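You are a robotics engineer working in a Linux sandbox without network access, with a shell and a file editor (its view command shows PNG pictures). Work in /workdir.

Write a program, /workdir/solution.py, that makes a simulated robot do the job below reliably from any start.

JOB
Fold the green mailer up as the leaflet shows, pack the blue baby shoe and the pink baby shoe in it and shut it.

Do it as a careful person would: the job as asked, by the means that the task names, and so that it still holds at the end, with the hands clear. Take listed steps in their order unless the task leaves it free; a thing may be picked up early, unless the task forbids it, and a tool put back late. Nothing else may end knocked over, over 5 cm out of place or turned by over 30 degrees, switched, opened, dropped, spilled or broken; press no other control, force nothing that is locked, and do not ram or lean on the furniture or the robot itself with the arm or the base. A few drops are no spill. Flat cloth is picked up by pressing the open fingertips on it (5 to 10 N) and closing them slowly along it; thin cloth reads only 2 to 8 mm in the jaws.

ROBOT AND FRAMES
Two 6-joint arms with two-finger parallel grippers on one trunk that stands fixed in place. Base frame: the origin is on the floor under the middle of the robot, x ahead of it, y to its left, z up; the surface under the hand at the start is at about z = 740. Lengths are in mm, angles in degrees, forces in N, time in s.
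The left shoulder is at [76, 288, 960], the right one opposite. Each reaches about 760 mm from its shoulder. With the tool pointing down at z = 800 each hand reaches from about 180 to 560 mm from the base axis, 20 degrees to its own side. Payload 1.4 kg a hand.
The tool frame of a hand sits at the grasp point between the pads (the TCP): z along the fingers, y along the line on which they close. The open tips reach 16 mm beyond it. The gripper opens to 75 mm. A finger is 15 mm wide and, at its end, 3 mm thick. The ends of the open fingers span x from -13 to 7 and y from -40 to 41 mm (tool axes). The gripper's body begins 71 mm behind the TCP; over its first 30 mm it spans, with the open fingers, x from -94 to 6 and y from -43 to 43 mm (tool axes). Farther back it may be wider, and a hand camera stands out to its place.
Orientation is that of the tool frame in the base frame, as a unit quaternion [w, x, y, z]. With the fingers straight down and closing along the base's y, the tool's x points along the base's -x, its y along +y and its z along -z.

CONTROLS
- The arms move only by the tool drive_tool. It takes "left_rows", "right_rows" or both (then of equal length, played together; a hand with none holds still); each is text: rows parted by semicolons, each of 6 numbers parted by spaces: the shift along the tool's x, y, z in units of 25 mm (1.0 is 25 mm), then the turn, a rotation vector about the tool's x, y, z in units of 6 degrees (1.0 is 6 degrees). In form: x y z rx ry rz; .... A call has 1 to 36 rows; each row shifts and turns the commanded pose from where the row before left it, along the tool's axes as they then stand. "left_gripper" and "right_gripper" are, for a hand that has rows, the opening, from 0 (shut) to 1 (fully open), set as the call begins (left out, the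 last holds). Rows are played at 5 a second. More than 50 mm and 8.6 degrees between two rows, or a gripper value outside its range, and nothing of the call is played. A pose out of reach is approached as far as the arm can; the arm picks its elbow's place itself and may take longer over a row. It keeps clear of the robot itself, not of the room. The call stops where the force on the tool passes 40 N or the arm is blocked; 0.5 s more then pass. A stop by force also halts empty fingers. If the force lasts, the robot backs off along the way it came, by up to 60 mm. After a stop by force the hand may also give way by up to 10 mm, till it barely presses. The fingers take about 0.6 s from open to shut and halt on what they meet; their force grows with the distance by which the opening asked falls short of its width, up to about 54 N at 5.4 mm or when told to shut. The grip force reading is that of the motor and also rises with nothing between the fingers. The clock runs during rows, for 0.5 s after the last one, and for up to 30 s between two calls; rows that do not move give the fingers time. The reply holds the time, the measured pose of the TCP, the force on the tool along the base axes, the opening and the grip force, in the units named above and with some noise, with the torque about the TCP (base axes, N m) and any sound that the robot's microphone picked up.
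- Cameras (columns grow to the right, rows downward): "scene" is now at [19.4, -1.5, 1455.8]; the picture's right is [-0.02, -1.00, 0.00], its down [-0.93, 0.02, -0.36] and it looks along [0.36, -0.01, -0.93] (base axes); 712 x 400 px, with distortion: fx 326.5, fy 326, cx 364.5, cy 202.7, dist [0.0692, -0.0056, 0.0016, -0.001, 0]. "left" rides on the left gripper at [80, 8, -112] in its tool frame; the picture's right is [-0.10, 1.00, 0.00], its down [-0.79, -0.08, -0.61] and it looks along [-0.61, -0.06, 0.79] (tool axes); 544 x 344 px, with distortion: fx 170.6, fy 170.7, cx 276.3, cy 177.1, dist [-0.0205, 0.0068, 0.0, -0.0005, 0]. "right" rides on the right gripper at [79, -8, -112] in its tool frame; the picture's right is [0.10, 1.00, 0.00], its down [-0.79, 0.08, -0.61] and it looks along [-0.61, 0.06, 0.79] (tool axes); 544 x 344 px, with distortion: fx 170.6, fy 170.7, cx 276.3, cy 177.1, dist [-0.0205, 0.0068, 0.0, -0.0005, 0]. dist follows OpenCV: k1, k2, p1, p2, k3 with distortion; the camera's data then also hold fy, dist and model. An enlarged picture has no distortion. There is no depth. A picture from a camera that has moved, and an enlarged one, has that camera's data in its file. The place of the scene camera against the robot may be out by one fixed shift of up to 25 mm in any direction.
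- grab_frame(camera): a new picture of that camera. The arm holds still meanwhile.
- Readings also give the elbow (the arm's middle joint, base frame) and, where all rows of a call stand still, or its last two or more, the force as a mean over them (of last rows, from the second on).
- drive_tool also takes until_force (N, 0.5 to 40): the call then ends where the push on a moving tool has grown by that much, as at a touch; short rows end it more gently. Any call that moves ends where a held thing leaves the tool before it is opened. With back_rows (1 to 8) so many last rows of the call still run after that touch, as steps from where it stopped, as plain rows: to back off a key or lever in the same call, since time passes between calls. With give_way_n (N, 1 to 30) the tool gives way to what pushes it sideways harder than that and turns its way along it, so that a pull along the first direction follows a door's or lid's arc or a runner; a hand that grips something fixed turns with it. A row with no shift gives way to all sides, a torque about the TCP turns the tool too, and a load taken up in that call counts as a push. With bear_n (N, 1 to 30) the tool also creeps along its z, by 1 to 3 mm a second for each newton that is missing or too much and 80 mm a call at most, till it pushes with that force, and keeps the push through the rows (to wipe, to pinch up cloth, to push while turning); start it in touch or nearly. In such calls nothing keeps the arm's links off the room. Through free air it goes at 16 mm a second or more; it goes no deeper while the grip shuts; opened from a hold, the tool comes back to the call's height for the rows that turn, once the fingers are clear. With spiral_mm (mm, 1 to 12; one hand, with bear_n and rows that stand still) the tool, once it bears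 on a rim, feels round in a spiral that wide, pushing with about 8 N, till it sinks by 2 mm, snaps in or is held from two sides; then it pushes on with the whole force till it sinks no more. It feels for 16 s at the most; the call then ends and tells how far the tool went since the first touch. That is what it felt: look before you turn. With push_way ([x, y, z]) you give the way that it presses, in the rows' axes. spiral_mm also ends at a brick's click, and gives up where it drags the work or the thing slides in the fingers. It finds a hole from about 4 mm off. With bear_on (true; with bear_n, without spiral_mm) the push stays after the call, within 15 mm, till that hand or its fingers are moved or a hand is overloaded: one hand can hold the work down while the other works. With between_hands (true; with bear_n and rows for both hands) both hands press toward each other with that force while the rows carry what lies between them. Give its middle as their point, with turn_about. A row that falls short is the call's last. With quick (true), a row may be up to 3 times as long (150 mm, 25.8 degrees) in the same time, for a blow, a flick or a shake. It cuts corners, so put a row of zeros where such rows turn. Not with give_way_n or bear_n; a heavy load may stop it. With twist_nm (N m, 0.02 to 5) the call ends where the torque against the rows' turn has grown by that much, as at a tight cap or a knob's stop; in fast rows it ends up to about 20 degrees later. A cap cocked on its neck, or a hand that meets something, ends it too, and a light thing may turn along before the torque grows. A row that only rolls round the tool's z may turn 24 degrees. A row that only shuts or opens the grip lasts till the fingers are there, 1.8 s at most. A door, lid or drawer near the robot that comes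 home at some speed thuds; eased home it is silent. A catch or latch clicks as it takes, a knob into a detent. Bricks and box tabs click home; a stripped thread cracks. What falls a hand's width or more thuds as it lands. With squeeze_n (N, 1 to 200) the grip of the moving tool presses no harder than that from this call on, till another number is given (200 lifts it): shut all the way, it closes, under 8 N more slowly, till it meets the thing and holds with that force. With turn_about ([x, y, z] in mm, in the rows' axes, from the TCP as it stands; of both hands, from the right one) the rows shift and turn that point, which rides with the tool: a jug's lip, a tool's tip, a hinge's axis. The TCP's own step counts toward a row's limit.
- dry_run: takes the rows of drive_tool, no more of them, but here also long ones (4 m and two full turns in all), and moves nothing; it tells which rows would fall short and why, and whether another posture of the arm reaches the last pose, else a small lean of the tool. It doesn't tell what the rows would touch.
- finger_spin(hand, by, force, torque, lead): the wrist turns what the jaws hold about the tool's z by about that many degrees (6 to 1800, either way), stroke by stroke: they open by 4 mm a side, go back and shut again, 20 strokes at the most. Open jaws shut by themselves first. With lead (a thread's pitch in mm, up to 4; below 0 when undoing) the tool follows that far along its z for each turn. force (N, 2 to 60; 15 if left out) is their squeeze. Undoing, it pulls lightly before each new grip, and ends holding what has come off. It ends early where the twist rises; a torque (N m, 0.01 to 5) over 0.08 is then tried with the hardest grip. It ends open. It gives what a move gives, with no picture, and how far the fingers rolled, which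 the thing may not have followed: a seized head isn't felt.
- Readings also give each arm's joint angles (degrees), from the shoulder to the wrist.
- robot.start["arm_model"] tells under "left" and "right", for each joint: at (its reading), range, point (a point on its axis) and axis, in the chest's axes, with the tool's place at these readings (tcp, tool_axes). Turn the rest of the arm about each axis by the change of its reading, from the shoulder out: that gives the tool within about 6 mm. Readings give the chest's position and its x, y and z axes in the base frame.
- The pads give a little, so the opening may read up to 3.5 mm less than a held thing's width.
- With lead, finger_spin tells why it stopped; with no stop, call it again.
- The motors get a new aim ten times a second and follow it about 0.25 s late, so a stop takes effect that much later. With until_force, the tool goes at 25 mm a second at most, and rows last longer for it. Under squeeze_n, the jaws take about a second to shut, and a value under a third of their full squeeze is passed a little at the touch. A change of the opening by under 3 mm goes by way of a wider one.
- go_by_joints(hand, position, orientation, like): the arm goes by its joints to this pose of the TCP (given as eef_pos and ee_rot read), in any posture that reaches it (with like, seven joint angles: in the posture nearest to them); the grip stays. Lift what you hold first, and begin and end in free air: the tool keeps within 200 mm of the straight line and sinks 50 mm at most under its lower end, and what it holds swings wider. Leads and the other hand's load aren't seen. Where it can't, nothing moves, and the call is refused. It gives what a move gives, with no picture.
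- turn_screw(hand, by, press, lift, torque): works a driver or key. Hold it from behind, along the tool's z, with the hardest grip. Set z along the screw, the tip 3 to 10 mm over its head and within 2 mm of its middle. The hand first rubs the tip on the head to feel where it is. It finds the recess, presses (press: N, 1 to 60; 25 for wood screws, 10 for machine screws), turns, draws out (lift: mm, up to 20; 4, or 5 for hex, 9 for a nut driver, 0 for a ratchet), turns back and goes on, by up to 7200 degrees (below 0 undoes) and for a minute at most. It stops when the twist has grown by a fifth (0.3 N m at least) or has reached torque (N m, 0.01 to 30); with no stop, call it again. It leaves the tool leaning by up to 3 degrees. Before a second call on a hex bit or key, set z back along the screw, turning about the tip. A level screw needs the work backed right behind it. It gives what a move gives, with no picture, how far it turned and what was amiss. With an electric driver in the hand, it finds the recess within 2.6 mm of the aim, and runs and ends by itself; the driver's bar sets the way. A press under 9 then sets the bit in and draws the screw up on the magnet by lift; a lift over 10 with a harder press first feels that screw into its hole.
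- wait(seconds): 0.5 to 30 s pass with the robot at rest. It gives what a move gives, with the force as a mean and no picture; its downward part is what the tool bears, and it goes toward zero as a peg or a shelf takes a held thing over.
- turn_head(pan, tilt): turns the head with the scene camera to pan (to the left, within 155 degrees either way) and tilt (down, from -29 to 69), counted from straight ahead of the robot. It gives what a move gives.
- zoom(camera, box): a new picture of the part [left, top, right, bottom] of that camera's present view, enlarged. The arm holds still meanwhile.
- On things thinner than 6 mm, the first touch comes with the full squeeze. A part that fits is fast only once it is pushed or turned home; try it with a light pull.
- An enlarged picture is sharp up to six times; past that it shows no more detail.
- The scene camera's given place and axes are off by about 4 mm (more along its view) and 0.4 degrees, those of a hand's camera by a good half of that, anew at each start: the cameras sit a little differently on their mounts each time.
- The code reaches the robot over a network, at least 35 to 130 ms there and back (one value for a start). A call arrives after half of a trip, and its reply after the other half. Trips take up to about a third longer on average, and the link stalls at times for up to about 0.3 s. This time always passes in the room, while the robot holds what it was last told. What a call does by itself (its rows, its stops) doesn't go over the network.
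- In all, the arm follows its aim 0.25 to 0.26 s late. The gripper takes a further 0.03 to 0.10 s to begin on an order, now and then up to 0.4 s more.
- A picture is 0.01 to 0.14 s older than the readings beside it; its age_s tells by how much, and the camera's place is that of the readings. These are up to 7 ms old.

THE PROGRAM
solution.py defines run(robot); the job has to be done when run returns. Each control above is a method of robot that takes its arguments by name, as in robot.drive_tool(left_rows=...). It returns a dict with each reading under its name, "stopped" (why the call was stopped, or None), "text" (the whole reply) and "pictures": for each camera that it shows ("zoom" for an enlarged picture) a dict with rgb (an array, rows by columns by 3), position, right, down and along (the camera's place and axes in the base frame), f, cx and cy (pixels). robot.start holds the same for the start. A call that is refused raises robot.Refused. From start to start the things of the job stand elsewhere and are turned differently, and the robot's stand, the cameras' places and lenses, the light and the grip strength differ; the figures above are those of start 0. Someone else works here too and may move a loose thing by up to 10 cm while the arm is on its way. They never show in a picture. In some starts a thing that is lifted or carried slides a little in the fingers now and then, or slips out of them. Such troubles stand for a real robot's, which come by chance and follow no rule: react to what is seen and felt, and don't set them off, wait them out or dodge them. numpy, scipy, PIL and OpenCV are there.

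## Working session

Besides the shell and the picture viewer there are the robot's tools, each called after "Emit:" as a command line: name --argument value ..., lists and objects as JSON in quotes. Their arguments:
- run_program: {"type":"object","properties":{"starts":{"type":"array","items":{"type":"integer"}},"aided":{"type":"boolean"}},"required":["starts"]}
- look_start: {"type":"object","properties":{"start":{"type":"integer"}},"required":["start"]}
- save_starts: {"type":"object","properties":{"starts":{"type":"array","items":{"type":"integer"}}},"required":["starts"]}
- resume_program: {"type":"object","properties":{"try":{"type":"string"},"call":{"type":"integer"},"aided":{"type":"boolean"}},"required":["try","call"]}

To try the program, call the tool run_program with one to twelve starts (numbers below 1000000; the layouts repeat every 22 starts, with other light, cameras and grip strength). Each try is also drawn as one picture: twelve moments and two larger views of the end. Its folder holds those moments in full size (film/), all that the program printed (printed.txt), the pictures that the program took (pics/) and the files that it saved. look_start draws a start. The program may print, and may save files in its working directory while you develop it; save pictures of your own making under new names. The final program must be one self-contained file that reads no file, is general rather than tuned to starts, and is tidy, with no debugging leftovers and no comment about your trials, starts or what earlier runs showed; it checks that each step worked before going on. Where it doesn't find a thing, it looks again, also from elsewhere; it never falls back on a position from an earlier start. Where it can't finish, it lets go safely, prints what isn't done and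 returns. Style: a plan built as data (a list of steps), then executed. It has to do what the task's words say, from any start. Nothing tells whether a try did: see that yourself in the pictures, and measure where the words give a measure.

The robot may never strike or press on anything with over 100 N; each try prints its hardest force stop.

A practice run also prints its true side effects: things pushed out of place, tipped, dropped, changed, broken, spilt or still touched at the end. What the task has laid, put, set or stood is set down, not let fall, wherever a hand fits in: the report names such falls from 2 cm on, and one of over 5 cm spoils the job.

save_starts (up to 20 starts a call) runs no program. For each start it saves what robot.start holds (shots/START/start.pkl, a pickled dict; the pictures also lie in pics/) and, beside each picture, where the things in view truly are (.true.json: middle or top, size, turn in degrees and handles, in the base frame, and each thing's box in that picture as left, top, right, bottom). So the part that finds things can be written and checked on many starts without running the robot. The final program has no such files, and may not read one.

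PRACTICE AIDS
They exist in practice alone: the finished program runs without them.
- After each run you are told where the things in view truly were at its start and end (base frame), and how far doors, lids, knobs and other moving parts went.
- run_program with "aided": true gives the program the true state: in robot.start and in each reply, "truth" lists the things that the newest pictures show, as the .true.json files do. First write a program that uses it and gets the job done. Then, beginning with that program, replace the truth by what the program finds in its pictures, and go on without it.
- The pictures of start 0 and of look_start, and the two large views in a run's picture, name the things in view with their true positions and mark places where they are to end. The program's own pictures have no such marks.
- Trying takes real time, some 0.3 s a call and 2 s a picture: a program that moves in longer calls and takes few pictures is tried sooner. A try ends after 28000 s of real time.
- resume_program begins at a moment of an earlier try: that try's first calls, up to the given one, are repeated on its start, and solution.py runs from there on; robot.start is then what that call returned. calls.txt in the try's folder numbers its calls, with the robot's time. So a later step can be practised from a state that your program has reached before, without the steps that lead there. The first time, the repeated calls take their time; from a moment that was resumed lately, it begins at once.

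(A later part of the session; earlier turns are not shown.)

Emit:
run_program --starts '[44,45,46,47,48,49,52,53,57,58,60,64]' --aided true

```text
start 44: the program ran to its end; ended at 1246 s after 644 calls; force stops 0; side effects: none; picture: runs/089_start44/film.png
truly, at the start (base frame, mm): green mailer middle [287.0, -49.0, 741.0], turned -98.0 degrees; blue baby shoe middle [279.0, 275.0, 768.0], turned -154.0 degrees; green mailer inside top [291.0, -50.0, 743.0], turned -98.0 degrees; pink baby shoe middle [393.0, -482.0, 768.0], turned -59.0 degrees; green mailer left outer wall middle [305.0, 75.0, 741.0], turned to 0.0 degrees (shut 90.0, open 0.0); green mailer left wall top middle [310.0, 114.0, 741.0], turned to 0.0 degrees (shut 90.0, open 0.0); green mailer left inner wall middle [316.0, 153.0, 741.0], turned to 0.0 degrees (shut 90.0, open 0.0); green mailer left back ear middle [401.0, 49.0, 741.0], turned to 0.0 degrees (shut 90.0, open 0.0); green mailer right back ear middle [369.0, -176.0, 741.0], turned to 0.0 degrees (shut 90.0, open 0.0); green mailer right wall top middle [263.0, -212.0, 741.0], turned to 0.0 degrees (shut 90.0, open 0.0); green mailer left front ear middle [205.0, 78.0, 741.0], turned to -0.0 degrees (shut 90.0, open 0.0); green mailer right outer wall middle [269.0, -173.0, 741.0], turned to 0.0 degrees (shut 90.0, open 0.0); green mailer right inner wall middle [258.0, -251.0, 741.0], turned to 0.0 degrees (shut 90.0, open 0.0); green mailer back wall middle [387.0, -63.0, 741.0], turned to -0.0 degrees (shut 90.0, open 0.0); green mailer right lid wing middle [470.0, -181.0, 741.0], turned to 0.0 degrees (shut 90.0, open 0.0); green mailer front wall middle [188.0, -35.0, 741.0], turned to 0.0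 degrees (shut 90.0, open 0.0)
truly, at the end (base frame, mm): green mailer middle [399.0, 21.0, 741.0], turned -88.0 degrees; blue baby shoe middle [425.0, 22.0, 771.0], turned -90.0 degrees; green mailer inside top [403.0, 21.0, 743.0], turned -88.0 degrees; pink baby shoe middle [375.0, 20.0, 771.0], turned 91.0 degrees; yellow duster middle [305.0, -650.0, 757.0]; green mailer left wall top middle [396.0, 106.0, 815.0], turned to 76.9 degrees (shut 90.0, open 0.0); leaflet middle [654.0, -379.0, 873.0], turned -107.0 degrees; green mailer left front ear middle [360.0, 105.0, 777.0], turned to 89.6 degrees (shut 90.0, open 0.0); green mailer left outer wall middle [396.0, 110.0, 778.0], turned to 89.7 degrees (shut 90.0, open 0.0); green mailer left inner wall middle [396.0, 102.0, 780.0], turned to 102.4 degrees (shut 90.0, open 0.0); green mailer left lid wing middle [399.0, 99.0, 787.0], turned to 89.2 degrees (shut 90.0, open 0.0); green mailer left back ear middle [432.0, 107.0, 777.0], turned to 89.6 degrees (shut 90.0, open 0.0); green mailer right wall top middle [402.0, -64.0, 815.0], turned to 75.1 degrees (shut 90.0, open 0.0); green mailer right front ear middle [366.0, -65.0, 777.0], turned to 89.6 degrees (shut 90.0, open 0.0); green mailer right outer wall middle [402.0, -67.0, 778.0], turned to 89.8 degrees (shut 90.0, open 0.0)
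truly, parts that move: green mailer left outer wall turns from 90 (shut) to 0 (open) degrees: 0 at the start, -0.1 to 90.4 on the way, 89.7 at the end; green mailer left wall top turns from 90 (shut) to 0 (open) degrees: 0 at the start, -0.3 to 80.4 on the way, 76.9 at the end; green mailer left inner wall turns from 90 (shut) to 0 (open) degrees: 0 at the start, 0 to 136.9 on the way, 102.4 at the end; green mailer left back ear turns from 90 (shut) to 0 (open) degrees: 0 at the start, -18.2 to 147.6 on the way, 89.6 at the end; green mailer right back ear turns from 90 (shut) to 0 (open) degrees: 0 at the start, -18.2 to 148.6 on the way, 89.6 at the end; green mailer right wall top turns from 90 (shut) to 0 (open) degrees: 0 at the start, -0.1 to 80.3 on the way, 75.1 at the end; green mailer left front ear turns from 90 (shut) to 0 (open) degrees: -0 at the start, -27.8 to 154.3 on the way, 89.6 at the end; green mailer right outer wall turns from 90 (shut) to 0 (open) degrees: 0 at the start, -0.1 to 90.4 on the way, 89.8 at the end
Trouble in the step 'lift the edge of the front flap': it measures front 8 degrees.

start 45: the program ran to its end; ended at 1286 s after 662 calls; force stops 0; side effects: shoe mailer lid is still touched; shoe mailer flap is still touched; picture: runs/089_start45/film.png
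truly, at the start (base frame, mm): green mailer middle [433.0, 162.0, 741.0], turned -117.0 degrees; blue baby shoe middle [353.0, 404.0, 768.0], turned -23.0 degrees; green mailer inside top [436.0, 160.0, 743.0], turned -117.0 degrees; pink baby shoe middle [440.0, -321.0, 768.0], turned -150.0 degrees; yellow duster middle [405.0, -500.0, 757.0]; green mailer front wall middle [343.0, 207.0, 741.0], turned to 0.0 degrees (shut 90.0, open 0.0); green mailer right front ear middle [293.0, 105.0, 741.0], turned to -0.0 degrees (shut 90.0, open 0.0); green mailer right outer wall middle [377.0, 50.0, 741.0], turned to 0.0 degrees (shut 90.0, open 0.0); green mailer left front ear middle [396.0, 308.0, 741.0], turned to -0.0 degrees (shut 90.0, open 0.0); green mailer right wall top middle [359.0, 15.0, 741.0], turned to 0.0 degrees (shut 90.0, open 0.0); green mailer right inner wall middle [341.0, -20.0, 741.0], turned to 0.0 degrees (shut 90.0, open 0.0); green mailer left outer wall middle [489.0, 273.0, 741.0], turned to 0.0 degrees (shut 90.0, open 0.0); green mailer right back ear middle [470.0, 16.0, 741.0], turned to 0.0 degrees (shut 90.0, open 0.0); green mailer back wall middle [523.0, 117.0, 741.0], turned to -0.0 degrees (shut 90.0, open 0.0); green mailer left wall top middle [507.0, 309.0, 741.0], turned to 0.0 degrees (shut 90.0, open 0.0); green mailer left back ear middle [573.0, 219.0, 741.0], turned to 0.0 degrees (shut 90.0, open 0.0)
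truly, at the end (base frame, mm): green mailer middle [279.0, -412.0, 810.0], turned 180.0 degrees; blue baby shoe middle [279.0, -434.0, 844.0], turned -180.0 degrees; green mailer inside top [279.0, -416.0, 813.0], turned 180.0 degrees; pink baby shoe middle [287.0, -386.0, 835.0], turned 176.0 degrees; green mailer lid middle [283.0, -470.0, 956.0], turned to -11.2 degrees (shut 90.0, open 0.0); green mailer tuck flap middle [284.0, -443.0, 1007.0], turned to 113.0 degrees (shut 90.0, open 0.0); green mailer right lid wing middle [200.0, -442.0, 961.0], turned to 78.0 degrees (shut 90.0, open 0.0); green mailer left lid wing middle [363.0, -443.0, 956.0], turned to 83.4 degrees (shut 90.0, open 0.0); green mailer back wall middle [280.0, -470.0, 858.0], turned to 87.3 degrees (shut 90.0, open 0.0); green mailer right wall top middle [196.0, -399.0, 885.0], turned to 93.7 degrees (shut 90.0, open 0.0); green mailer right back ear middle [195.0, -441.0, 855.0], turned to 89.6 degrees (shut 90.0, open 0.0); green mailer left wall top middle [366.0, -400.0, 880.0], turned to 77.1 degrees (shut 90.0, open 0.0); green mailer right inner wall middle [199.0, -405.0, 849.0], turned to 85.7 degrees (shut 90.0, open 0.0); green mailer right outer wall middle [191.0, -405.0, 849.0], turned to 89.6 degrees (shut 90.0, open 0.0); green mailer left back ear middle [365.0, -442.0, 850.0], turned to 89.6 degrees (shut 90.0, open 0.0); green mailer left inner wall middle [361.0, -406.0, 846.0], turned to 102.2 degrees (shut 90.0, open 0.0)
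truly, parts that move: green mailer front wall turns from 90 (shut) to 0 (open) degrees: 0 at the start, 0 to 146.8 on the way, 87.7 at the end; green mailer right front ear turns from 90 (shut) to 0 (open) degrees: -0 at the start, -24.3 to 156.1 on the way, 89.6 at the end; green mailer right outer wall turns from 90 (shut) to 0 (open) degrees: 0 at the start, -0.1 to 90.4 on the way, 89.6 at the end; green mailer left front ear turns from 90 (shut) to 0 (open) degrees: -0 at the start, -24.3 to 157.8 on the way, 89.6 at the end; green mailer right wall top turns from 90 (shut) to 0 (open) degrees: 0 at the start, -0.1 to 95 on the way, 93.7 at the end; green mailer right inner wall turns from 90 (shut) to 0 (open) degrees: 0 at the start, 0 to 137.4 on the way, 85.7 at the end; green mailer left outer wall turns from 90 (shut) to 0 (open) degrees: 0 at the start, -0.3 to 90.4 on the way, 89.7 at the end; green mailer right back ear turns from 90 (shut) to 0 (open) degrees: 0 at the start, -17.2 to 148.8 on the way, 89.6 at the end
Trouble in the step 'lift the edge of the front flap': it measures front 6 degrees.
Trouble in the step 'shut the lid': it measures lid 64 degrees.
Trouble in the step 'shut the lid': the right hand cannot reach [ 397. -341.  996.].
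gave up at 20

start 46: the program ran to its end; ended at 1460 s after 789 calls; force stops 0; side effects: shoe mailer lid is still touched; shoe mailer flap is still touched; shoe mailer right side is still touched; picture: runs/089_start46/film.png
truly, at the start (base frame, mm): green mailer middle [507.0, 203.0, 741.0], turned 171.0 degrees; blue baby shoe middle [492.0, 495.0, 768.0], turned 14.0 degrees; green mailer inside top [506.0, 199.0, 743.0], turned 171.0 degrees; pink baby shoe middle [348.0, -256.0, 768.0], turned -145.0 degrees; yellow duster middle [405.0, -500.0, 757.0]; green mailer tuck flap middle [460.0, -88.0, 741.0], turned to -0.0 degrees (shut 90.0, open 0.0); green mailer right front ear middle [410.0, 319.0, 741.0], turned to -0.0 degrees (shut 90.0, open 0.0); green mailer right inner wall middle [305.0, 235.0, 741.0], turned to 0.0 degrees (shut 90.0, open 0.0)
truly, at the end (base frame, mm): green mailer middle [248.0, -405.0, 820.0], turned 179.0 degrees; blue baby shoe middle [255.0, -444.0, 852.0], turned 175.0 degrees; green mailer inside top [248.0, -409.0, 822.0], turned 179.0 degrees; pink baby shoe middle [268.0, -402.0, 846.0], turned 166.0 degrees; green mailer lid middle [276.0, -477.0, 958.0], turned to -4.5 degrees (shut 90.0, open 0.0); green mailer tuck flap middle [290.0, -451.0, 1019.0], turned to 94.3 degrees (shut 90.0, open 0.0); green mailer right lid wing middle [199.0, -449.0, 977.0], turned to 84.5 degrees (shut 90.0, open 0.0); green mailer left lid wing middle [354.0, -451.0, 945.0], turned to 87.6 degrees (shut 90.0, open 0.0); green mailer back wall middle [256.0, -470.0, 861.0], turned to 83.9 degrees (shut 90.0, open 0.0); green mailer right wall top middle [180.0, -398.0, 910.0], turned to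 72.5 degrees (shut 90.0, open 0.0); green mailer left wall top middle [347.0, -400.0, 874.0], turned to 82.7 degrees (shut 90.0, open 0.0); green mailer right back ear middle [173.0, -440.0, 878.0], turned to 89.6 degrees (shut 90.0, open 0.0); green mailer right inner wall middle [176.0, -401.0, 875.0], turned to 106.7 degrees (shut 90.0, open 0.0); green mailer left back ear middle [339.0, -441.0, 843.0], turned to 89.8 degrees (shut 90.0, open 0.0); green mailer right outer wall middle [169.0, -401.0, 874.0], turned to 89.8 degrees (shut 90.0, open 0.0); green mailer left inner wall middle [335.0, -402.0, 840.0], turned to 96.7 degrees (shut 90.0, open 0.0)
truly, parts that move: green mailer tuck flap turns from 90 (shut) to 0 (open) degrees: -0 at the start, -0 to 149.4 on the way, 94.3 at the end; green mailer right front ear turns from 90 (shut) to 0 (open) degrees: -0 at the start, -24.5 to 154.2 on the way, 89.6 at the end; green mailer right inner wall turns from 90 (shut) to 0 (open) degrees: 0 at the start, -0.2 to 131.1 on the way, 106.7 at the end; green mailer right wall top turns from 90 (shut) to 0 (open) degrees: 0 at the start, -0.2 to 79.8 on the way, 72.5 at the end; green mailer right outer wall turns from 90 (shut) to 0 (open) degrees: 0 at the start, -0.1 to 91.1 on the way, 89.8 at the end; green mailer front wall turns from 90 (shut) to 0 (open) degrees: 0 at the start, 0 to 146.9 on the way, 84 at the end; green mailer right back ear turns from 90 (shut) to 0 (open) degrees: 0 at the start, -14.6 to 150.9 on the way, 89.6 at the end; green mailer lid turns from 90 (shut) to 0 (open) degrees: -0 at the start, -6.1 to 57.3 on the way, -4.5 at the end
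Trouble in the step 'set aside the shoes that are in the way': the fingers shut beside the pink shoe.
Trouble in the step 'lift the edge of the right inner flap': it measures right inner 2 degrees.
Trouble in the step 'lift the edge of the left inner flap': it measures left inner 3 degrees.
Trouble in the step 'lift the edge of the front flap': it measures front 4 degrees.
Trouble in the step 'pack the pink shoe': the thing slipped out of the fingers.
Trouble in the step 'fold the right wing': it measures right wing 26 degrees.
Trouble in the step 'shut the lid': it measures lid 72 degrees.
Trouble in the step 'shut the lid': the right hand cannot reach [ 383. -304. 1010.].
gave up at 20

start 47: the program ran to its end; ended at 1391 s after 709 calls; force stops 0; side effects: none; picture: runs/089_start47/film.png
truly, at the start (base frame, mm): green mailer middle [488.0, -71.0, 741.0], turned 53.0 degrees; blue baby shoe middle [442.0, 264.0, 768.0], turned -112.0 degrees; green mailer inside top [484.0, -68.0, 743.0], turned 53.0 degrees; pink baby shoe middle [348.0, -352.0, 768.0], turned -164.0 degrees; green mailer left back ear middle [340.0, -102.0, 741.0], turned to 0.0 degrees (shut 90.0, open 0.0); green mailer tuck flap middle [252.0, 106.0, 741.0], turned to -0.0 degrees (shut 90.0, open 0.0); green mailer lid middle [328.0, 49.0, 741.0], turned to -0.0 degrees (shut 90.0, open 0.0); green mailer left wall top middle [389.0, -203.0, 741.0], turned to 0.0 degrees (shut 90.0, open 0.0); green mailer left inner wall middle [365.0, -234.0, 741.0], turned to 0.0 degrees (shut 90.0, open 0.0); green mailer left outer wall middle [413.0, -171.0, 741.0], turned to 0.0 degrees (shut 90.0, open 0.0); green mailer left lid wing middle [265.0, -35.0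, 741.0], turned to 0.0 degrees (shut 90.0, open 0.0); green mailer right lid wing middle [390.0, 133.0, 741.0], turned to 0.0 degrees (shut 90.0, open 0.0); green mailer back wall middle [407.0, -10.0, 741.0], turned to -0.0 degrees (shut 90.0, open 0.0); green mailer left front ear middle [499.0, -221.0, 741.0], turned to -0.0 degrees (shut 90.0, open 0.0); green mailer right back ear middle [476.0, 80.0, 741.0], turned to 0.0 degrees (shut 90.0, open 0.0); green mailer front wall middle [568.0, -131.0, 741.0], turned to 0.0 degrees (shut 90.0, open 0.0)
truly, at the end (base frame, mm): green mailer middle [407.0, 23.0, 741.0], turned -90.0 degrees; blue baby shoe middle [433.0, 17.0, 771.0], turned 92.0 degrees; green mailer inside top [411.0, 23.0, 743.0], turned -90.0 degrees; pink baby shoe middle [386.0, 25.0, 771.0], turned -92.0 degrees; yellow duster middle [405.0, -650.0, 757.0]; green mailer left wall top middle [407.0, 108.0, 815.0], turned to 75.5 degrees (shut 90.0, open 0.0); green mailer left lid wing middle [402.0, 101.0, 824.0], turned to 88.6 degrees (shut 90.0, open 0.0); green mailer left front ear middle [373.0, 108.0, 776.0], turned to 89.6 degrees (shut 90.0, open 0.0); green mailer left outer wall middle [407.0, 112.0, 778.0], turned to 89.8 degrees (shut 90.0, open 0.0); green mailer left inner wall middle [407.0, 105.0, 780.0], turned to 103.8 degrees (shut 90.0, open 0.0); green mailer left back ear middle [441.0, 108.0, 776.0], turned to 89.6 degrees (shut 90.0, open 0.0); green mailer right wall top middle [406.0, -62.0, 815.0], turned to 75.2 degrees (shut 90.0, open 0.0); green mailer right lid wing middle [401.0, -55.0, 824.0], turned to 88.6 degrees (shut 90.0, open 0.0); green mailer right front ear middle [372.0, -62.0, 776.0], turned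 to 89.6 degrees (shut 90.0, open 0.0); green mailer right outer wall middle [406.0, -65.0, 778.0], turned to 89.8 degrees (shut 90.0, open 0.0); green mailer tuck flap middle [332.0, 23.0, 872.0], turned to 46.6 degrees (shut 90.0, open 0.0)
truly, parts that move: green mailer left back ear turns from 90 (shut) to 0 (open) degrees: 0 at the start, -18.5 to 146.3 on the way, 89.6 at the end; green mailer tuck flap turns from 90 (shut) to 0 (open) degrees: -0 at the start, -0 to 103.4 on the way, 46.6 at the end; green mailer lid turns from 90 (shut) to 0 (open) degrees: -0 at the start, -7.4 to 87.1 on the way, 57 at the end; green mailer left wall top turns from 90 (shut) to 0 (open) degrees: 0 at the start, -0.1 to 80.2 on the way, 75.5 at the end; green mailer left inner wall turns from 90 (shut) to 0 (open) degrees: 0 at the start, -0.1 to 137.4 on the way, 103.8 at the end; green mailer left outer wall turns from 90 (shut) to 0 (open) degrees: 0 at the start, -0.1 to 90.4 on the way, 89.8 at the end; green mailer left lid wing turns from 90 (shut) to 0 (open) degrees: 0 at the start, -8.4 to 140.1 on the way, 88.6 at the end; green mailer right lid wing turns from 90 (shut) to 0 (open) degrees: 0 at the start, 0 to 148 on the way, 88.6 at the end
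Trouble in the step 'lift the edge of the front flap': it measures front 10 degrees.
Trouble in the step 'fold the right wing': it measures right wing 25 degrees.
Trouble in the step 'shut the lid': it measures lid 58 degrees.
Trouble in the step 'shut the lid': it measures lid 59 degrees.
gave up at 20

start 48: the program ran to its end; ended at 1332 s after 671 calls; force stops 0; side effects: none; picture: runs/089_start48/film.png
truly, at the start (base frame, mm): green mailer middle [342.0, -60.0, 741.0], turned -54.0 degrees; blue baby shoe middle [546.0, 338.0, 768.0], turned 73.0 degrees; green mailer inside top [346.0, -57.0, 743.0], turned -54.0 degrees; pink baby shoe middle [312.0, -332.0, 768.0], turned -64.0 degrees; green mailer right front ear middle [329.0, -210.0, 741.0], turned to -0.0 degrees (shut 90.0, open 0.0); green mailer right outer wall middle [416.0, -161.0, 741.0], turned to -0.0 degrees (shut 90.0, open 0.0); green mailer right wall top middle [440.0, -193.0, 741.0], turned to 0.0 degrees (shut 90.0, open 0.0); green mailer front wall middle [261.0, -119.0, 741.0], turned to 0.0 degrees (shut 90.0, open 0.0); green mailer right inner wall middle [463.0, -225.0, 741.0], turned to 0.0 degrees (shut 90.0, open 0.0); green mailer right back ear middle [490.0, -93.0, 741.0], turned to 0.0 degrees (shut 90.0, open 0.0); green mailer back wall middle [424.0, 0.0, 741.0], turned to -0.0 degrees (shut 90.0, open 0.0); green mailer left front ear middle [195.0, -26.0, 741.0], turned to -0.0 degrees (shut 90.0, open 0.0); green mailer left outer wall middle [269.0, 41.0, 741.0], turned to 0.0 degrees (shut 90.0, open 0.0); green mailer right lid wing middle [566.0, -26.0, 741.0], turned to 0.0 degrees (shut 90.0, open 0.0); green mailer left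 wall top middle [245.0, 74.0, 741.0], turned to 0.0 degrees (shut 90.0, open 0.0); green mailer left back ear middle [356.0, 91.0, 741.0], turned to 0.0 degrees (shut 90.0, open 0.0)
truly, at the end (base frame, mm): green mailer middle [397.0, 78.0, 741.0], turned -88.0 degrees; blue baby shoe middle [425.0, 73.0, 771.0], turned 96.0 degrees; green mailer inside top [401.0, 78.0, 743.0], turned -88.0 degrees; yellow duster middle [355.0, -550.0, 757.0]; green mailer left wall top middle [394.0, 163.0, 815.0], turned to 75.8 degrees (shut 90.0, open 0.0); green mailer left front ear middle [356.0, 162.0, 778.0], turned to 89.6 degrees (shut 90.0, open 0.0); green mailer left outer wall middle [394.0, 167.0, 778.0], turned to 89.7 degrees (shut 90.0, open 0.0); green mailer left inner wall middle [394.0, 160.0, 780.0], turned to 103.5 degrees (shut 90.0, open 0.0); green mailer left lid wing middle [399.0, 156.0, 788.0], turned to 89.2 degrees (shut 90.0, open 0.0); green mailer left back ear middle [431.0, 165.0, 778.0], turned to 89.6 degrees (shut 90.0, open 0.0); leaflet middle [639.0, -423.0, 873.0], turned -83.0 degrees; green mailer tuck flap middle [339.0, 76.0, 783.0], turned to 86.2 degrees (shut 90.0, open 0.0); green mailer lid middle [403.0, 79.0, 815.0], turned to 92.6 degrees (shut 90.0, open 0.0); green mailer front wall middle [331.0, 75.0, 778.0], turned to 86.5 degrees (shut 90.0, open 0.0)
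truly, parts that move: green mailer right front ear turns from 90 (shut) to 0 (open) degrees: -0 at the start, -19.6 to 157.8 on the way, 89.6 at the end; green mailer right outer wall turns from 90 (shut) to 0 (open) degrees: -0 at the start, -0.1 to 90.5 on the way, 89.8 at the end; green mailer right wall top turns from 90 (shut) to 0 (open) degrees: 0 at the start, -0.3 to 80.3 on the way, 75.3 at the end; green mailer front wall turns from 90 (shut) to 0 (open) degrees: 0 at the start, 0 to 145.1 on the way, 86.5 at the end; green mailer right inner wall turns from 90 (shut) to 0 (open) degrees: 0 at the start, 0 to 134.3 on the way, 103.9 at the end; green mailer right back ear turns from 90 (shut) to 0 (open) degrees: 0 at the start, -17.1 to 146.8 on the way, 89.6 at the end; green mailer back wall turns from 90 (shut) to 0 (open) degrees: -0 at the start, -0 to 143.8 on the way, 86.5 at the end; green mailer left front ear turns from 90 (shut) to 0 (open) degrees: -0 at the start, -19.6 to 155.7 on the way, 89.6 at the end
Trouble in the step 'lift the edge of the front flap': it measures front 1 degrees.
Trouble in the step 'lift the edge of the front flap': it measures front 4 degrees.

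start 49: the program ran to its end; ended at 1433 s after 743 calls; force stops 0; side effects: shoe mailer lid is still touched; shoe mailer flap is still touched; picture: runs/089_start49/film.png
truly, at the start (base frame, mm): green mailer middle [385.0, 57.0, 741.0], turned -5.0 degrees; blue baby shoe middle [322.0, 467.0, 768.0], turned -162.0 degrees; green mailer inside top [385.0, 61.0, 743.0], turned -5.0 degrees; pink baby shoe middle [368.0, -302.0, 768.0], turned -19.0 degrees; green mailer left front ear middle [263.0, -32.0, 741.0], turned to -0.0 degrees (shut 90.0, open 0.0); green mailer left back ear middle [280.0, 166.0, 741.0], turned to 0.0 degrees (shut 90.0, open 0.0); green mailer front wall middle [376.0, -42.0, 741.0], turned to 0.0 degrees (shut 90.0, open 0.0); green mailer back wall middle [393.0, 158.0, 741.0], turned to -0.0 degrees (shut 90.0, open 0.0); green mailer left outer wall middle [260.0, 68.0, 741.0], turned to -0.0 degrees (shut 90.0, open 0.0); green mailer left lid wing middle [298.0, 265.0, 741.0], turned to 0.0 degrees (shut 90.0, open 0.0); green mailer left wall top middle [220.0, 72.0, 741.0], turned to 0.0 degrees (shut 90.0, open 0.0); green mailer lid middle [402.0, 256.0, 741.0], turned to -0.0 degrees (shut 90.0, open 0.0); green mailer left inner wall middle [181.0, 75.0, 741.0], turned to 0.0 degrees (shut 90.0, open 0.0); green mailer right front ear middle [490.0, -51.0, 741.0], turned to -0.0 degrees (shut 90.0, open 0.0); green mailer right back ear middle [507.0, 147.0, 741.0], turned to 0.0 degrees (shut 90.0, open 0.0); green mailer tuck flap middle [410.0, 351.0, 741.0], turned to -0.0 degrees (shut 90.0, open 0.0)
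truly, at the end (base frame, mm): green mailer middle [251.0, -422.0, 818.0], turned 180.0 degrees; blue baby shoe middle [250.0, -458.0, 856.0], turned 4.0 degrees; green mailer inside top [252.0, -426.0, 820.0], turned 180.0 degrees; pink baby shoe middle [243.0, -416.0, 852.0], turned 14.0 degrees; green mailer lid middle [301.0, -484.0, 954.0], turned to -10.1 degrees (shut 90.0, open 0.0); green mailer right lid wing middle [226.0, -457.0, 985.0], turned to 80.9 degrees (shut 90.0, open 0.0); green mailer tuck flap middle [324.0, -457.0, 1014.0], turned to 91.0 degrees (shut 90.0, open 0.0); green mailer left lid wing middle [375.0, -457.0, 930.0], turned to 88.9 degrees (shut 90.0, open 0.0); green mailer right wall top middle [196.0, -411.0, 915.0], turned to 87.4 degrees (shut 90.0, open 0.0); green mailer back wall middle [267.0, -482.0, 862.0], turned to 86.2 degrees (shut 90.0, open 0.0); green mailer right back ear middle [186.0, -453.0, 887.0], turned to 89.5 degrees (shut 90.0, open 0.0); green mailer right inner wall middle [188.0, -416.0, 881.0], turned to 92.1 degrees (shut 90.0, open 0.0); green mailer right outer wall middle [181.0, -416.0, 883.0], turned to 89.6 degrees (shut 90.0, open 0.0); green mailer left wall top middle [357.0, -411.0, 857.0], turned to 75.6 degrees (shut 90.0, open 0.0); green mailer right front ear middle [182.0, -380.0, 876.0], turned to 89.6 degrees (shut 90.0, open 0.0); green mailer left back ear middle [346.0, -454.0, 829.0], turned to 89.6 degrees (shut 90.0, open 0.0)
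truly, parts that move: green mailer left front ear turns from 90 (shut) to 0 (open) degrees: -0 at the start, -23.7 to 154.2 on the way, 89.6 at the end; green mailer left back ear turns from 90 (shut) to 0 (open) degrees: 0 at the start, -16.1 to 150.6 on the way, 89.6 at the end; green mailer front wall turns from 90 (shut) to 0 (open) degrees: 0 at the start, 0 to 146.6 on the way, 87.6 at the end; green mailer back wall turns from 90 (shut) to 0 (open) degrees: -0 at the start, -0 to 143.5 on the way, 86.2 at the end; green mailer left outer wall turns from 90 (shut) to 0 (open) degrees: -0 at the start, -0.1 to 90.4 on the way, 89.8 at the end; green mailer left lid wing turns from 90 (shut) to 0 (open) degrees: 0 at the start, -13 to 150 on the way, 88.9 at the end; green mailer left wall top turns from 90 (shut) to 0 (open) degrees: 0 at the start, -5.8 to 80.9 on the way, 75.6 at the end; green mailer lid turns from 90 (shut) to 0 (open) degrees: -0 at the start, -10.1 to 40 on the way, -10.1 at the end
Trouble in the step 'set aside the shoes that are in the way': the fingers shut beside the pink shoe.
Trouble in the step 'lift the edge of the right inner flap': it measures right inner 2 degrees.
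Trouble in the step 'lift the edge of the front flap': it measures front 6 degrees.
Trouble in the step 'shut the lid': it measures lid 62 degrees.
Trouble in the step 'shut the lid': it measures lid 78 degrees.
gave up at 20

start 52: the program ran to its end; ended at 1212 s after 635 calls; force stops 0; side effects: none; picture: runs/089_start52/film.png
truly, at the start (base frame, mm): green mailer middle [413.0, 106.0, 741.0], turned -52.0 degrees; blue baby shoe middle [447.0, 395.0, 768.0], turned 67.0 degrees; green mailer inside top [416.0, 108.0, 743.0], turned -52.0 degrees; pink baby shoe middle [417.0, -343.0, 768.0], turned -26.0 degrees; green mailer left outer wall middle [335.0, 203.0, 741.0], turned to 0.0 degrees (shut 90.0, open 0.0); green mailer left wall top middle [310.0, 235.0, 741.0], turned to 0.0 degrees (shut 90.0, open 0.0); green mailer left inner wall middle [286.0, 265.0, 741.0], turned to 0.0 degrees (shut 90.0, open 0.0); green mailer right front ear middle [406.0, -45.0, 741.0], turned to -0.0 degrees (shut 90.0, open 0.0); green mailer left back ear middle [420.0, 256.0, 741.0], turned to 0.0 degrees (shut 90.0, open 0.0); green mailer left front ear middle [264.0, 133.0, 741.0], turned to -0.0 degrees (shut 90.0, open 0.0); green mailer front wall middle [334.0, 43.0, 741.0], turned to 0.0 degrees (shut 90.0, open 0.0); green mailer back wall middle [492.0, 168.0, 741.0], turned to -0.0 degrees (shut 90.0, open 0.0); green mailer right outer wall middle [491.0, 8.0, 741.0], turned to 0.0 degrees (shut 90.0, open 0.0); green mailer left lid wing middle [504.0, 312.0, 741.0], turned to 0.0 degrees (shut 90.0, open 0.0); green mailer right wall top middle [515.0, -24.0, 741.0], turned to 0.0 degrees (shut 90.0, open 0.0); green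 mailer right inner wall middle [540.0, -54.0, 741.0], turned to 0.0 degrees (shut 90.0, open 0.0)
truly, at the end (base frame, mm): green mailer middle [400.0, 68.0, 741.0], turned -85.0 degrees; blue baby shoe middle [427.0, 72.0, 771.0], turned -84.0 degrees; green mailer inside top [404.0, 68.0, 743.0], turned -85.0 degrees; pink baby shoe middle [375.0, 66.0, 771.0], turned 92.0 degrees; yellow duster middle [305.0, -550.0, 757.0]; green mailer left lid wing middle [433.0, 152.0, 878.0], turned to 81.5 degrees (shut 90.0, open 0.0); green mailer left wall top middle [393.0, 153.0, 815.0], turned to 76.7 degrees (shut 90.0, open 0.0); green mailer left front ear middle [356.0, 150.0, 778.0], turned to 89.6 degrees (shut 90.0, open 0.0); green mailer left outer wall middle [393.0, 156.0, 778.0], turned to 89.7 degrees (shut 90.0, open 0.0); green mailer left inner wall middle [393.0, 149.0, 780.0], turned to 102.6 degrees (shut 90.0, open 0.0); green mailer left back ear middle [429.0, 156.0, 777.0], turned to 89.6 degrees (shut 90.0, open 0.0); leaflet middle [639.0, -348.0, 873.0], turned -83.0 degrees; green mailer tuck flap middle [442.0, 72.0, 959.0], turned to 53.8 degrees (shut 90.0, open 0.0); green mailer lid middle [467.0, 74.0, 877.0], turned to 0.1 degrees (shut 90.0, open 0.0); green mailer front wall middle [334.0, 63.0, 778.0], turned to 86.5 degrees (shut 90.0, open 0.0)
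truly, parts that move: green mailer left outer wall turns from 90 (shut) to 0 (open) degrees: 0 at the start, -0.1 to 90.4 on the way, 89.7 at the end; green mailer left wall top turns from 90 (shut) to 0 (open) degrees: 0 at the start, -0.1 to 80.4 on the way, 76.7 at the end; green mailer left inner wall turns from 90 (shut) to 0 (open) degrees: 0 at the start, 0 to 136.8 on the way, 102.6 at the end; green mailer right front ear turns from 90 (shut) to 0 (open) degrees: -0 at the start, -19.5 to 157 on the way, 89.6 at the end; green mailer left back ear turns from 90 (shut) to 0 (open) degrees: 0 at the start, -18.4 to 144.9 on the way, 89.6 at the end; green mailer left front ear turns from 90 (shut) to 0 (open) degrees: -0 at the start, -19.5 to 154.1 on the way, 89.6 at the end; green mailer front wall turns from 90 (shut) to 0 (open) degrees: 0 at the start, 0 to 145 on the way, 86.5 at the end; green mailer back wall turns from 90 (shut) to 0 (open) degrees: -0 at the start, -0 to 144.3 on the way, 88.5 at the end
Trouble in the step 'lift the edge of the front flap': it measures front 5 degrees.

start 53: the program ran to its end; ended at 941 s after 494 calls; force stops 0; side effects: none; picture: runs/089_start53/film.png
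truly, at the start (base frame, mm): green mailer middle [436.0, 136.0, 741.0], turned -122.0 degrees; blue baby shoe middle [297.0, 466.0, 768.0], turned -146.0 degrees; green mailer inside top [440.0, 134.0, 743.0], turned -122.0 degrees; pink baby shoe middle [372.0, -291.0, 768.0], turned 63.0 degrees; green mailer left front ear middle [412.0, 285.0, 741.0], turned to -0.0 degrees (shut 90.0, open 0.0); green mailer front wall middle [351.0, 189.0, 741.0], turned to 0.0 degrees (shut 90.0, open 0.0); green mailer right inner wall middle [330.0, -38.0, 741.0], turned to 0.0 degrees (shut 90.0, open 0.0); green mailer right wall top middle [350.0, -4.0, 741.0], turned to 0.0 degrees (shut 90.0, open 0.0); green mailer left outer wall middle [502.0, 243.0, 741.0], turned to 0.0 degrees (shut 90.0, open 0.0); green mailer left wall top middle [523.0, 277.0, 741.0], turned to 0.0 degrees (shut 90.0, open 0.0); green mailer right outer wall middle [371.0, 30.0, 741.0], turned to 0.0 degrees (shut 90.0, open 0.0); green mailer right front ear middle [292.0, 91.0, 741.0], turned to -0.0 degrees (shut 90.0, open 0.0); green mailer left inner wall middle [543.0, 310.0, 741.0], turned to 0.0 degrees (shut 90.0, open 0.0); green mailer right back ear middle [461.0, -13.0, 741.0], turned to 0.0 degrees (shut 90.0, open 0.0); green mailer left back ear middle [581.0, 181.0, 741.0], turned to 0.0 degrees (shut 90.0, open 0.0); green mailer back wall middle [522.0, 84.0, 741.0], turned to -0.0 degrees (shut 90.0, open 0.0)
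truly, at the end (base frame, mm): green mailer middle [414.0, 272.0, 741.0], turned -96.0 degrees; blue baby shoe middle [297.0, 466.0, 768.0], turned -146.0 degrees; green mailer inside top [418.0, 272.0, 743.0], turned -96.0 degrees; pink baby shoe middle [372.0, -333.0, 768.0], turned 0.0 degrees; yellow duster middle [305.0, -550.0, 757.0]; green mailer left front ear middle [386.0, 359.0, 778.0], turned to 92.0 degrees (shut 90.0, open 0.0); green mailer left lid wing middle [504.0, 366.0, 875.0], turned to 21.8 degrees (shut 90.0, open 0.0); green mailer front wall middle [348.0, 279.0, 778.0], turned to 86.6 degrees (shut 90.0, open 0.0); green mailer left inner wall middle [435.0, 474.0, 751.0], turned to 15.0 degrees (shut 90.0, open 0.0); green mailer left wall top middle [431.0, 436.0, 742.0], turned to 0.3 degrees (shut 90.0, open 0.0); green mailer left outer wall middle [427.0, 396.0, 741.0], turned to -0.0 degrees (shut 90.0, open 0.0); green mailer left back ear middle [469.0, 355.0, 783.0], turned to 83.9 degrees (shut 90.0, open 0.0); green mailer tuck flap middle [512.0, 262.0, 969.0], turned to 0.0 degrees (shut 90.0, open 0.0); green mailer lid middle [503.0, 263.0, 874.0], turned to 9.8 degrees (shut 90.0, open 0.0); green mailer right front ear middle [368.0, 193.0, 778.0], turned to 92.8 degrees (shut 90.0, open 0.0); green mailer back wall middle [488.0, 264.0, 777.0], turned to 74.6 degrees (shut 90.0, open 0.0)
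truly, parts that move: green mailer left front ear turns from 90 (shut) to 0 (open) degrees: -0 at the start, -24.4 to 155.9 on the way, 92 at the end; green mailer front wall turns from 90 (shut) to 0 (open) degrees: 0 at the start, 0 to 146.8 on the way, 86.6 at the end; green mailer right inner wall turns from 90 (shut) to 0 (open) degrees: 0 at the start, -0.1 to 76.6 on the way, 42.5 at the end; green mailer right wall top turns from 90 (shut) to 0 (open) degrees: 0 at the start, -0.1 to 15.5 on the way, 2.9 at the end; green mailer left outer wall turns from 90 (shut) to 0 (open) degrees: 0 at the start, -0.4 to 0.1 on the way, -0 at the end; green mailer left wall top turns from 90 (shut) to 0 (open) degrees: 0 at the start, -0.2 to 12.4 on the way, 0.3 at the end; green mailer right outer wall turns from 90 (shut) to 0 (open) degrees: 0 at the start, -0.1 to 73.8 on the way, 18.7 at the end; green mailer right front ear turns from 90 (shut) to 0 (open) degrees: -0 at the start, -24.4 to 156.9 on the way, 92.8 at the end
Trouble in the step 'lift the edge of the right inner flap': it measures right inner 2 degrees.
Trouble in the step 'lift the edge of the front flap': it measures front 3 degrees.
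Trouble in the step 'fold the right wall over the ears until it clicks': the right inner wall does not click home.
Trouble in the step 'stand the back wall upright': the left hand cannot reach [478. 342. 878.].
Trouble in the step 'stand the back wall upright': the left hand cannot reach [438. 386. 886.].
Trouble in the step 'stand the back wall upright': the left hand cannot reach [423. 427. 890.].
Trouble in the step 'stand the back wall upright': the left hand cannot reach [421. 435. 886.].
gave up at 13

start 57: the program ran to its end; ended at 1252 s after 625 calls; force stops 0; side effects: none; picture: runs/089_start57/film.png
truly, at the start (base frame, mm): green mailer middle [426.0, 119.0, 741.0], turned -76.0 degrees; blue baby shoe middle [559.0, 469.0, 768.0], turned -179.0 degrees; green mailer inside top [430.0, 120.0, 743.0], turned -76.0 degrees; pink baby shoe middle [538.0, -248.0, 768.0], turned 1.0 degrees; yellow duster middle [455.0, -500.0, 757.0]; green mailer left inner wall middle [377.0, 318.0, 741.0], turned to 0.0 degrees (shut 90.0, open 0.0); green mailer left wall top middle [386.0, 279.0, 741.0], turned to 0.0 degrees (shut 90.0, open 0.0); green mailer left front ear middle [302.0, 206.0, 741.0], turned to -0.0 degrees (shut 90.0, open 0.0); green mailer left outer wall middle [396.0, 241.0, 741.0], turned to 0.0 degrees (shut 90.0, open 0.0); green mailer right inner wall middle [475.0, -79.0, 741.0], turned to 0.0 degrees (shut 90.0, open 0.0); green mailer left back ear middle [495.0, 254.0, 741.0], turned to 0.0 degrees (shut 90.0, open 0.0)
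truly, at the end (base frame, mm): green mailer middle [408.0, 45.0, 741.0], turned -87.0 degrees; blue baby shoe middle [432.0, 46.0, 771.0], turned 97.0 degrees; green mailer inside top [412.0, 45.0, 743.0], turned -87.0 degrees; pink baby shoe middle [381.0, 53.0, 771.0], turned 91.0 degrees; yellow duster middle [455.0, -500.0, 757.0]; green mailer left wall top middle [403.0, 130.0, 815.0], turned to 79.4 degrees (shut 90.0, open 0.0); green mailer left front ear middle [366.0, 128.0, 779.0], turned to 89.6 degrees (shut 90.0, open 0.0); green mailer left outer wall middle [403.0, 133.0, 778.0], turned to 89.7 degrees (shut 90.0, open 0.0); green mailer left inner wall middle [403.0, 126.0, 780.0], turned to 99.9 degrees (shut 90.0, open 0.0); green mailer left lid wing middle [405.0, 122.0, 785.0], turned to 89.2 degrees (shut 90.0, open 0.0)
truly, parts that move: green mailer left inner wall turns from 90 (shut) to 0 (open) degrees: 0 at the start, 0 to 111.3 on the way, 99.9 at the end; green mailer left wall top turns from 90 (shut) to 0 (open) degrees: 0 at the start, -0.1 to 91.2 on the way, 79.4 at the end; green mailer left front ear turns from 90 (shut) to 0 (open) degrees: -0 at the start, -22.7 to 156.5 on the way, 89.6 at the end; green mailer left outer wall turns from 90 (shut) to 0 (open) degrees: 0 at the start, -0.1 to 90.4 on the way, 89.7 at the end; green mailer right inner wall turns from 90 (shut) to 0 (open) degrees: 0 at the start, 0 to 137.4 on the way, 103.3 at the end; green mailer left back ear turns from 90 (shut) to 0 (open) degrees: 0 at the start, -15.5 to 144.9 on the way, 89.6 at the end; green mailer front wall turns from 90 (shut) to 0 (open) degrees: 0 at the start, -0.1 to 146.3 on the way, 86 at the end; green mailer left lid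 wing turns from 90 (shut) to 0 (open) degrees: 0 at the start, -11.2 to 143.9 on the way, 89.2 at the end
Trouble in the step 'fold the right wing': it measures right wing 25 degrees.

start 58: the program ran to its end; ended at 1313 s after 688 calls; force stops 0; side effects: none; picture: runs/089_start58/film.png
truly, at the start (base frame, mm): green mailer middle [502.0, -160.0, 741.0], turned 19.0 degrees; blue baby shoe middle [343.0, 278.0, 768.0], turned -44.0 degrees; green mailer inside top [500.0, -156.0, 743.0], turned 19.0 degrees; pink baby shoe middle [305.0, -538.0, 768.0], turned -23.0 degrees; green mailer left inner wall middle [309.0, -227.0, 741.0], turned to 0.0 degrees (shut 90.0, open 0.0); green mailer left wall top middle [346.0, -214.0, 741.0], turned to 0.0 degrees (shut 90.0, open 0.0); green mailer left front ear middle [427.0, -291.0, 741.0], turned to -0.0 degrees (shut 90.0, open 0.0); green mailer left outer wall middle [384.0, -201.0, 741.0], turned to 0.0 degrees (shut 90.0, open 0.0); green mailer left back ear middle [362.0, -104.0, 741.0], turned to 0.0 degrees (shut 90.0, open 0.0); green mailer front wall middle [534.0, -255.0, 741.0], turned to 0.0 degrees (shut 90.0, open 0.0); green mailer back wall middle [469.0, -65.0, 741.0], turned to -0.0 degrees (shut 90.0, open 0.0); green mailer tuck flap middle [405.0, 118.0, 741.0], turned to -0.0 degrees (shut 90.0, open 0.0); green mailer left lid wing middle [337.0, -6.0, 741.0], turned to 0.0 degrees (shut 90.0, open 0.0); green mailer right front ear middle [642.0, -216.0, 741.0], turned to -0.0 degrees (shut 90.0, open 0.0); green mailer right outer wall middle [620.0, -119.0, 741.0], turned to 0.0 degrees (shut 90.0, open 0.0); green mailer lid middle [436.0, 28.0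, 741.0], turned to -0.0 degrees (shut 90.0, open 0.0)
truly, at the end (base frame, mm): green mailer middle [389.0, 0.0, 741.0], turned -90.0 degrees; blue baby shoe middle [415.0, 0.0, 771.0], turned 85.0 degrees; green mailer inside top [393.0, 0.0, 743.0], turned -90.0 degrees; yellow duster middle [355.0, -700.0, 757.0]; green mailer left wall top middle [389.0, 85.0, 815.0], turned to 77.7 degrees (shut 90.0, open 0.0); green mailer left front ear middle [352.0, 85.0, 778.0], turned to 89.6 degrees (shut 90.0, open 0.0); green mailer right wall top middle [389.0, -86.0, 815.0], turned to 81.0 degrees (shut 90.0, open 0.0); green mailer left outer wall middle [389.0, 88.0, 778.0], turned to 89.7 degrees (shut 90.0, open 0.0); green mailer right front ear middle [352.0, -85.0, 778.0], turned to 89.6 degrees (shut 90.0, open 0.0); green mailer left inner wall middle [389.0, 81.0, 780.0], turned to 101.6 degrees (shut 90.0, open 0.0); leaflet middle [655.0, -570.0, 873.0], turned -75.0 degrees; green mailer right outer wall middle [389.0, -89.0, 778.0], turned to 89.7 degrees (shut 90.0, open 0.0); green mailer left lid wing middle [395.0, 77.0, 785.0], turned to 89.2 degrees (shut 90.0, open 0.0); green mailer right inner wall middle [389.0, -82.0, 780.0], turned to 98.4 degrees (shut 90.0, open 0.0); green mailer left back ear middle [426.0, 85.0, 778.0], turned to 89.6 degrees (shut 90.0, open 0.0); green mailer right lid wing middle [395.0, -78.0, 785.0], turned to 89.2 degrees (shut 90.0, open 0.0)
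truly, parts that move: green mailer left inner wall turns from 90 (shut) to 0 (open) degrees: 0 at the start, 0 to 137 on the way, 101.6 at the end; green mailer left wall top turns from 90 (shut) to 0 (open) degrees: 0 at the start, -0.1 to 80.9 on the way, 77.7 at the end; green mailer left front ear turns from 90 (shut) to 0 (open) degrees: -0 at the start, -23.1 to 155.9 on the way, 89.6 at the end; green mailer left outer wall turns from 90 (shut) to 0 (open) degrees: 0 at the start, -0.1 to 90.4 on the way, 89.7 at the end; green mailer left back ear turns from 90 (shut) to 0 (open) degrees: 0 at the start, -14.2 to 146.9 on the way, 89.6 at the end; green mailer front wall turns from 90 (shut) to 0 (open) degrees: 0 at the start, 0 to 146.4 on the way, 87.1 at the end; green mailer back wall turns from 90 (shut) to 0 (open) degrees: -0 at the start, -0.1 to 142.9 on the way, 87 at the end; green mailer tuck flap turns from 90 (shut) to 0 (open) degrees: -0 at the start, -0.1 to 112.7 on the way, 84.2 at the end
Trouble in the step 'lift the edge of the front flap': it measures front 6 degrees.

start 60: the program ran to its end; ended at 589 s after 371 calls; force stops 0; side effects: none; picture: runs/089_start60/film.png
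truly, at the start (base frame, mm): green mailer middle [309.0, -39.0, 741.0], turned -54.0 degrees; blue baby shoe middle [331.0, 274.0, 768.0], turned -146.0 degrees; green mailer inside top [312.0, -37.0, 743.0], turned -54.0 degrees; pink baby shoe middle [367.0, -373.0, 768.0], turned -1.0 degrees; green mailer left back ear middle [322.0, 111.0, 741.0], turned to 0.0 degrees (shut 90.0, open 0.0); green mailer left outer wall middle [235.0, 62.0, 741.0], turned to 0.0 degrees (shut 90.0, open 0.0); green mailer left wall top middle [212.0, 94.0, 741.0], turned to 0.0 degrees (shut 90.0, open 0.0); green mailer left lid wing middle [409.0, 163.0, 741.0], turned to 0.0 degrees (shut 90.0, open 0.0); green mailer back wall middle [390.0, 21.0, 741.0], turned to -0.0 degrees (shut 90.0, open 0.0); green mailer left inner wall middle [188.0, 126.0, 741.0], turned to 0.0 degrees (shut 90.0, open 0.0); green mailer lid middle [470.0, 79.0, 741.0], turned to -0.0 degrees (shut 90.0, open 0.0); green mailer left front ear middle [162.0, -6.0, 741.0], turned to -0.0 degrees (shut 90.0, open 0.0); yellow duster middle [305.0, -650.0, 757.0]; green mailer front wall middle [228.0, -98.0, 741.0], turned to 0.0 degrees (shut 90.0, open 0.0); green mailer right back ear middle [456.0, -72.0, 741.0], turned to 0.0 degrees (shut 90.0, open 0.0); green mailer tuck flap middle [547.0, 135.0, 741.0], turned to -0.0 degrees (shut 90.0, open 0.0)
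truly, at the end (base frame, mm): green mailer middle [391.0, 92.0, 742.0], turned -91.0 degrees; blue baby shoe middle [265.0, -476.0, 768.0], turned 179.0 degrees; green mailer inside top [395.0, 92.0, 743.0], turned -91.0 degrees; pink baby shoe middle [367.0, -373.0, 768.0], turned -1.0 degrees; yellow duster middle [305.0, -650.0, 757.0]; green mailer left inner wall middle [396.0, 295.0, 751.0], turned to 15.2 degrees (shut 90.0, open 0.0); green mailer left front ear middle [300.0, 208.0, 760.0], turned to 0.2 degrees (shut 90.0, open 0.0); green mailer left wall top middle [396.0, 257.0, 742.0], turned to -0.1 degrees (shut 90.0, open 0.0); green mailer left outer wall middle [395.0, 217.0, 742.0], turned to 0.1 degrees (shut 90.0, open 0.0); green mailer left back ear middle [489.0, 203.0, 759.0], turned to 0.2 degrees (shut 90.0, open 0.0); leaflet middle [654.0, -373.0, 873.0], turned -79.0 degrees; green mailer right inner wall middle [387.0, -111.0, 751.0], turned to 13.7 degrees (shut 90.0, open 0.0); green mailer front wall middle [297.0, 94.0, 760.0], turned to 31.4 degrees (shut 90.0, open 0.0); green mailer left lid wing middle [571.0, 190.0, 817.0], turned to 19.1 degrees (shut 90.0, open 0.0)
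truly, parts that move: green mailer left back ear turns from 90 (shut) to 0 (open) degrees: 0 at the start, 0 to 0.3 on the way, 0.2 at the end; green mailer left outer wall turns from 90 (shut) to 0 (open) degrees: 0 at the start, 0 to 0.2 on the way, 0.1 at the end; green mailer left wall top turns from 90 (shut) to 0 (open) degrees: 0 at the start, -0.1 to 12.2 on the way, -0.1 at the end; green mailer left lid wing turns from 90 (shut) to 0 (open) degrees: 0 at the start, 0 to 40.2 on the way, 19.1 at the end; green mailer back wall turns from 90 (shut) to 0 (open) degrees: -0 at the start, -0.1 to 80.7 on the way, 29.7 at the end; green mailer left inner wall turns from 90 (shut) to 0 (open) degrees: 0 at the start, -0.1 to 40.5 on the way, 15.2 at the end; green mailer lid turns from 90 (shut) to 0 (open) degrees: -0 at the start, -0 to 6.5 on the way, 0.1 at the end; green mailer left front ear turns from 90 (shut) to 0 (open) degrees: -0 at the start, -0 to 0.2 on the way, 0.2 at the end
Trouble in the step 'lift the edge of the front flap': it measures front 4 degrees.
Trouble in the step 'fold the back wall up': the left hand cannot reach [597. 249. 776.].
Trouble in the step 'fold the back wall up': the left hand cannot reach [597. 249. 774.].
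Trouble in the step 'fold the back wall up': the left hand cannot reach [597. 249. 774.].
Trouble in the step 'fold the back wall up': the left hand cannot reach [576. 253. 783.].
Trouble in the step 'fold the back wall up': the left hand cannot reach [575. 253. 784.].
gave up at 9

start 64: the program ran to its end; ended at 1360 s after 682 calls; force stops 0; side effects: shoe mailer lid is still touched; shoe mailer flap is still touched; picture: runs/089_start64/film.png
truly, at the start (base frame, mm): green mailer middle [434.0, 79.0, 741.0], turned -127.0 degrees; blue baby shoe middle [398.0, 382.0, 768.0], turned -44.0 degrees; green mailer inside top [437.0, 77.0, 743.0], turned -127.0 degrees; pink baby shoe middle [382.0, -453.0, 768.0], turned -103.0 degrees; green mailer left front ear middle [423.0, 230.0, 742.0], turned to -0.0 degrees (shut 90.0, open 0.0); green mailer front wall middle [354.0, 139.0, 742.0], turned to 0.0 degrees (shut 90.0, open 0.0); green mailer left outer wall middle [509.0, 179.0, 742.0], turned to 0.0 degrees (shut 90.0, open 0.0); yellow duster middle [355.0, -600.0, 757.0]; green mailer left wall top middle [533.0, 211.0, 742.0], turned to 0.0 degrees (shut 90.0, open 0.0); green mailer left inner wall middle [556.0, 242.0, 742.0], turned to 0.0 degrees (shut 90.0, open 0.0); green mailer right front ear middle [286.0, 47.0, 742.0], turned to -0.0 degrees (shut 90.0, open 0.0); green mailer left back ear middle [582.0, 111.0, 742.0], turned to 0.0 degrees (shut 90.0, open 0.0); green mailer right outer wall middle [359.0, -21.0, 741.0], turned to -0.0 degrees (shut 90.0, open 0.0); green mailer back wall middle [515.0, 19.0, 742.0], turned to 0.0 degrees (shut 90.0, open 0.0); green mailer right wall top middle [335.0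, -53.0, 741.0], turned to 0.0 degrees (shut 90.0, open 0.0); green mailer right back ear middle [445.0, -72.0, 742.0], turned to -0.0 degrees (shut 90.0, open 0.0)
truly, at the end (base frame, mm): green mailer middle [264.0, -414.0, 822.0], turned 179.0 degrees; blue baby shoe middle [266.0, -454.0, 853.0], turned 3.0 degrees; green mailer inside top [264.0, -418.0, 824.0], turned 179.0 degrees; pink baby shoe middle [260.0, -412.0, 852.0], turned 12.0 degrees; green mailer lid middle [281.0, -481.0, 959.0], turned to -4.6 degrees (shut 90.0, open 0.0); green mailer tuck flap middle [289.0, -454.0, 1009.0], turned to 113.3 degrees (shut 90.0, open 0.0); green mailer right lid wing middle [202.0, -452.0, 972.0], turned to 82.3 degrees (shut 90.0, open 0.0); green mailer left lid wing middle [359.0, -455.0, 950.0], turned to 88.5 degrees (shut 90.0, open 0.0); green mailer right wall top middle [190.0, -410.0, 906.0], turned to 86.7 degrees (shut 90.0, open 0.0); green mailer back wall middle [268.0, -478.0, 861.0], turned to 89.2 degrees (shut 90.0, open 0.0); green mailer left wall top middle [359.0, -414.0, 884.0], turned to 76.9 degrees (shut 90.0, open 0.0); green mailer right back ear middle [184.0, -447.0, 870.0], turned to 89.6 degrees (shut 90.0, open 0.0); green mailer right inner wall middle [189.0, -412.0, 870.0], turned to 92.8 degrees (shut 90.0, open 0.0); green mailer right outer wall middle [181.0, -412.0, 871.0], turned to 89.6 degrees (shut 90.0, open 0.0); green mailer left back ear middle [353.0, -450.0, 847.0], turned to 89.6 degrees (shut 90.0, open 0.0); green mailer left inner wall middle [350.0, -415.0, 850.0], turned to 102.4 degrees (shut 90.0, open 0.0)
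truly, parts that move: green mailer left front ear turns from 90 (shut) to 0 (open) degrees: -0 at the start, -29 to 153.1 on the way, 89.6 at the end; green mailer front wall turns from 90 (shut) to 0 (open) degrees: 0 at the start, 0 to 148.8 on the way, 88.9 at the end; green mailer left outer wall turns from 90 (shut) to 0 (open) degrees: 0 at the start, -0.1 to 90.4 on the way, 89.7 at the end; green mailer left wall top turns from 90 (shut) to 0 (open) degrees: 0 at the start, -0.2 to 80.9 on the way, 76.9 at the end; green mailer left inner wall turns from 90 (shut) to 0 (open) degrees: 0 at the start, -0.1 to 134.8 on the way, 102.4 at the end; green mailer right front ear turns from 90 (shut) to 0 (open) degrees: -0 at the start, -29 to 158 on the way, 89.6 at the end; green mailer left back ear turns from 90 (shut) to 0 (open) degrees: 0 at the start, -20 to 146.7 on the way, 89.6 at the end; green mailer right outer wall turns from 90 (shut) to 0 (open) degrees: -0 at the start, -0.1 to 90.4 on the way, 89.6 at the end
Trouble in the step 'lift the edge of the front flap': it measures front 8 degrees.
```

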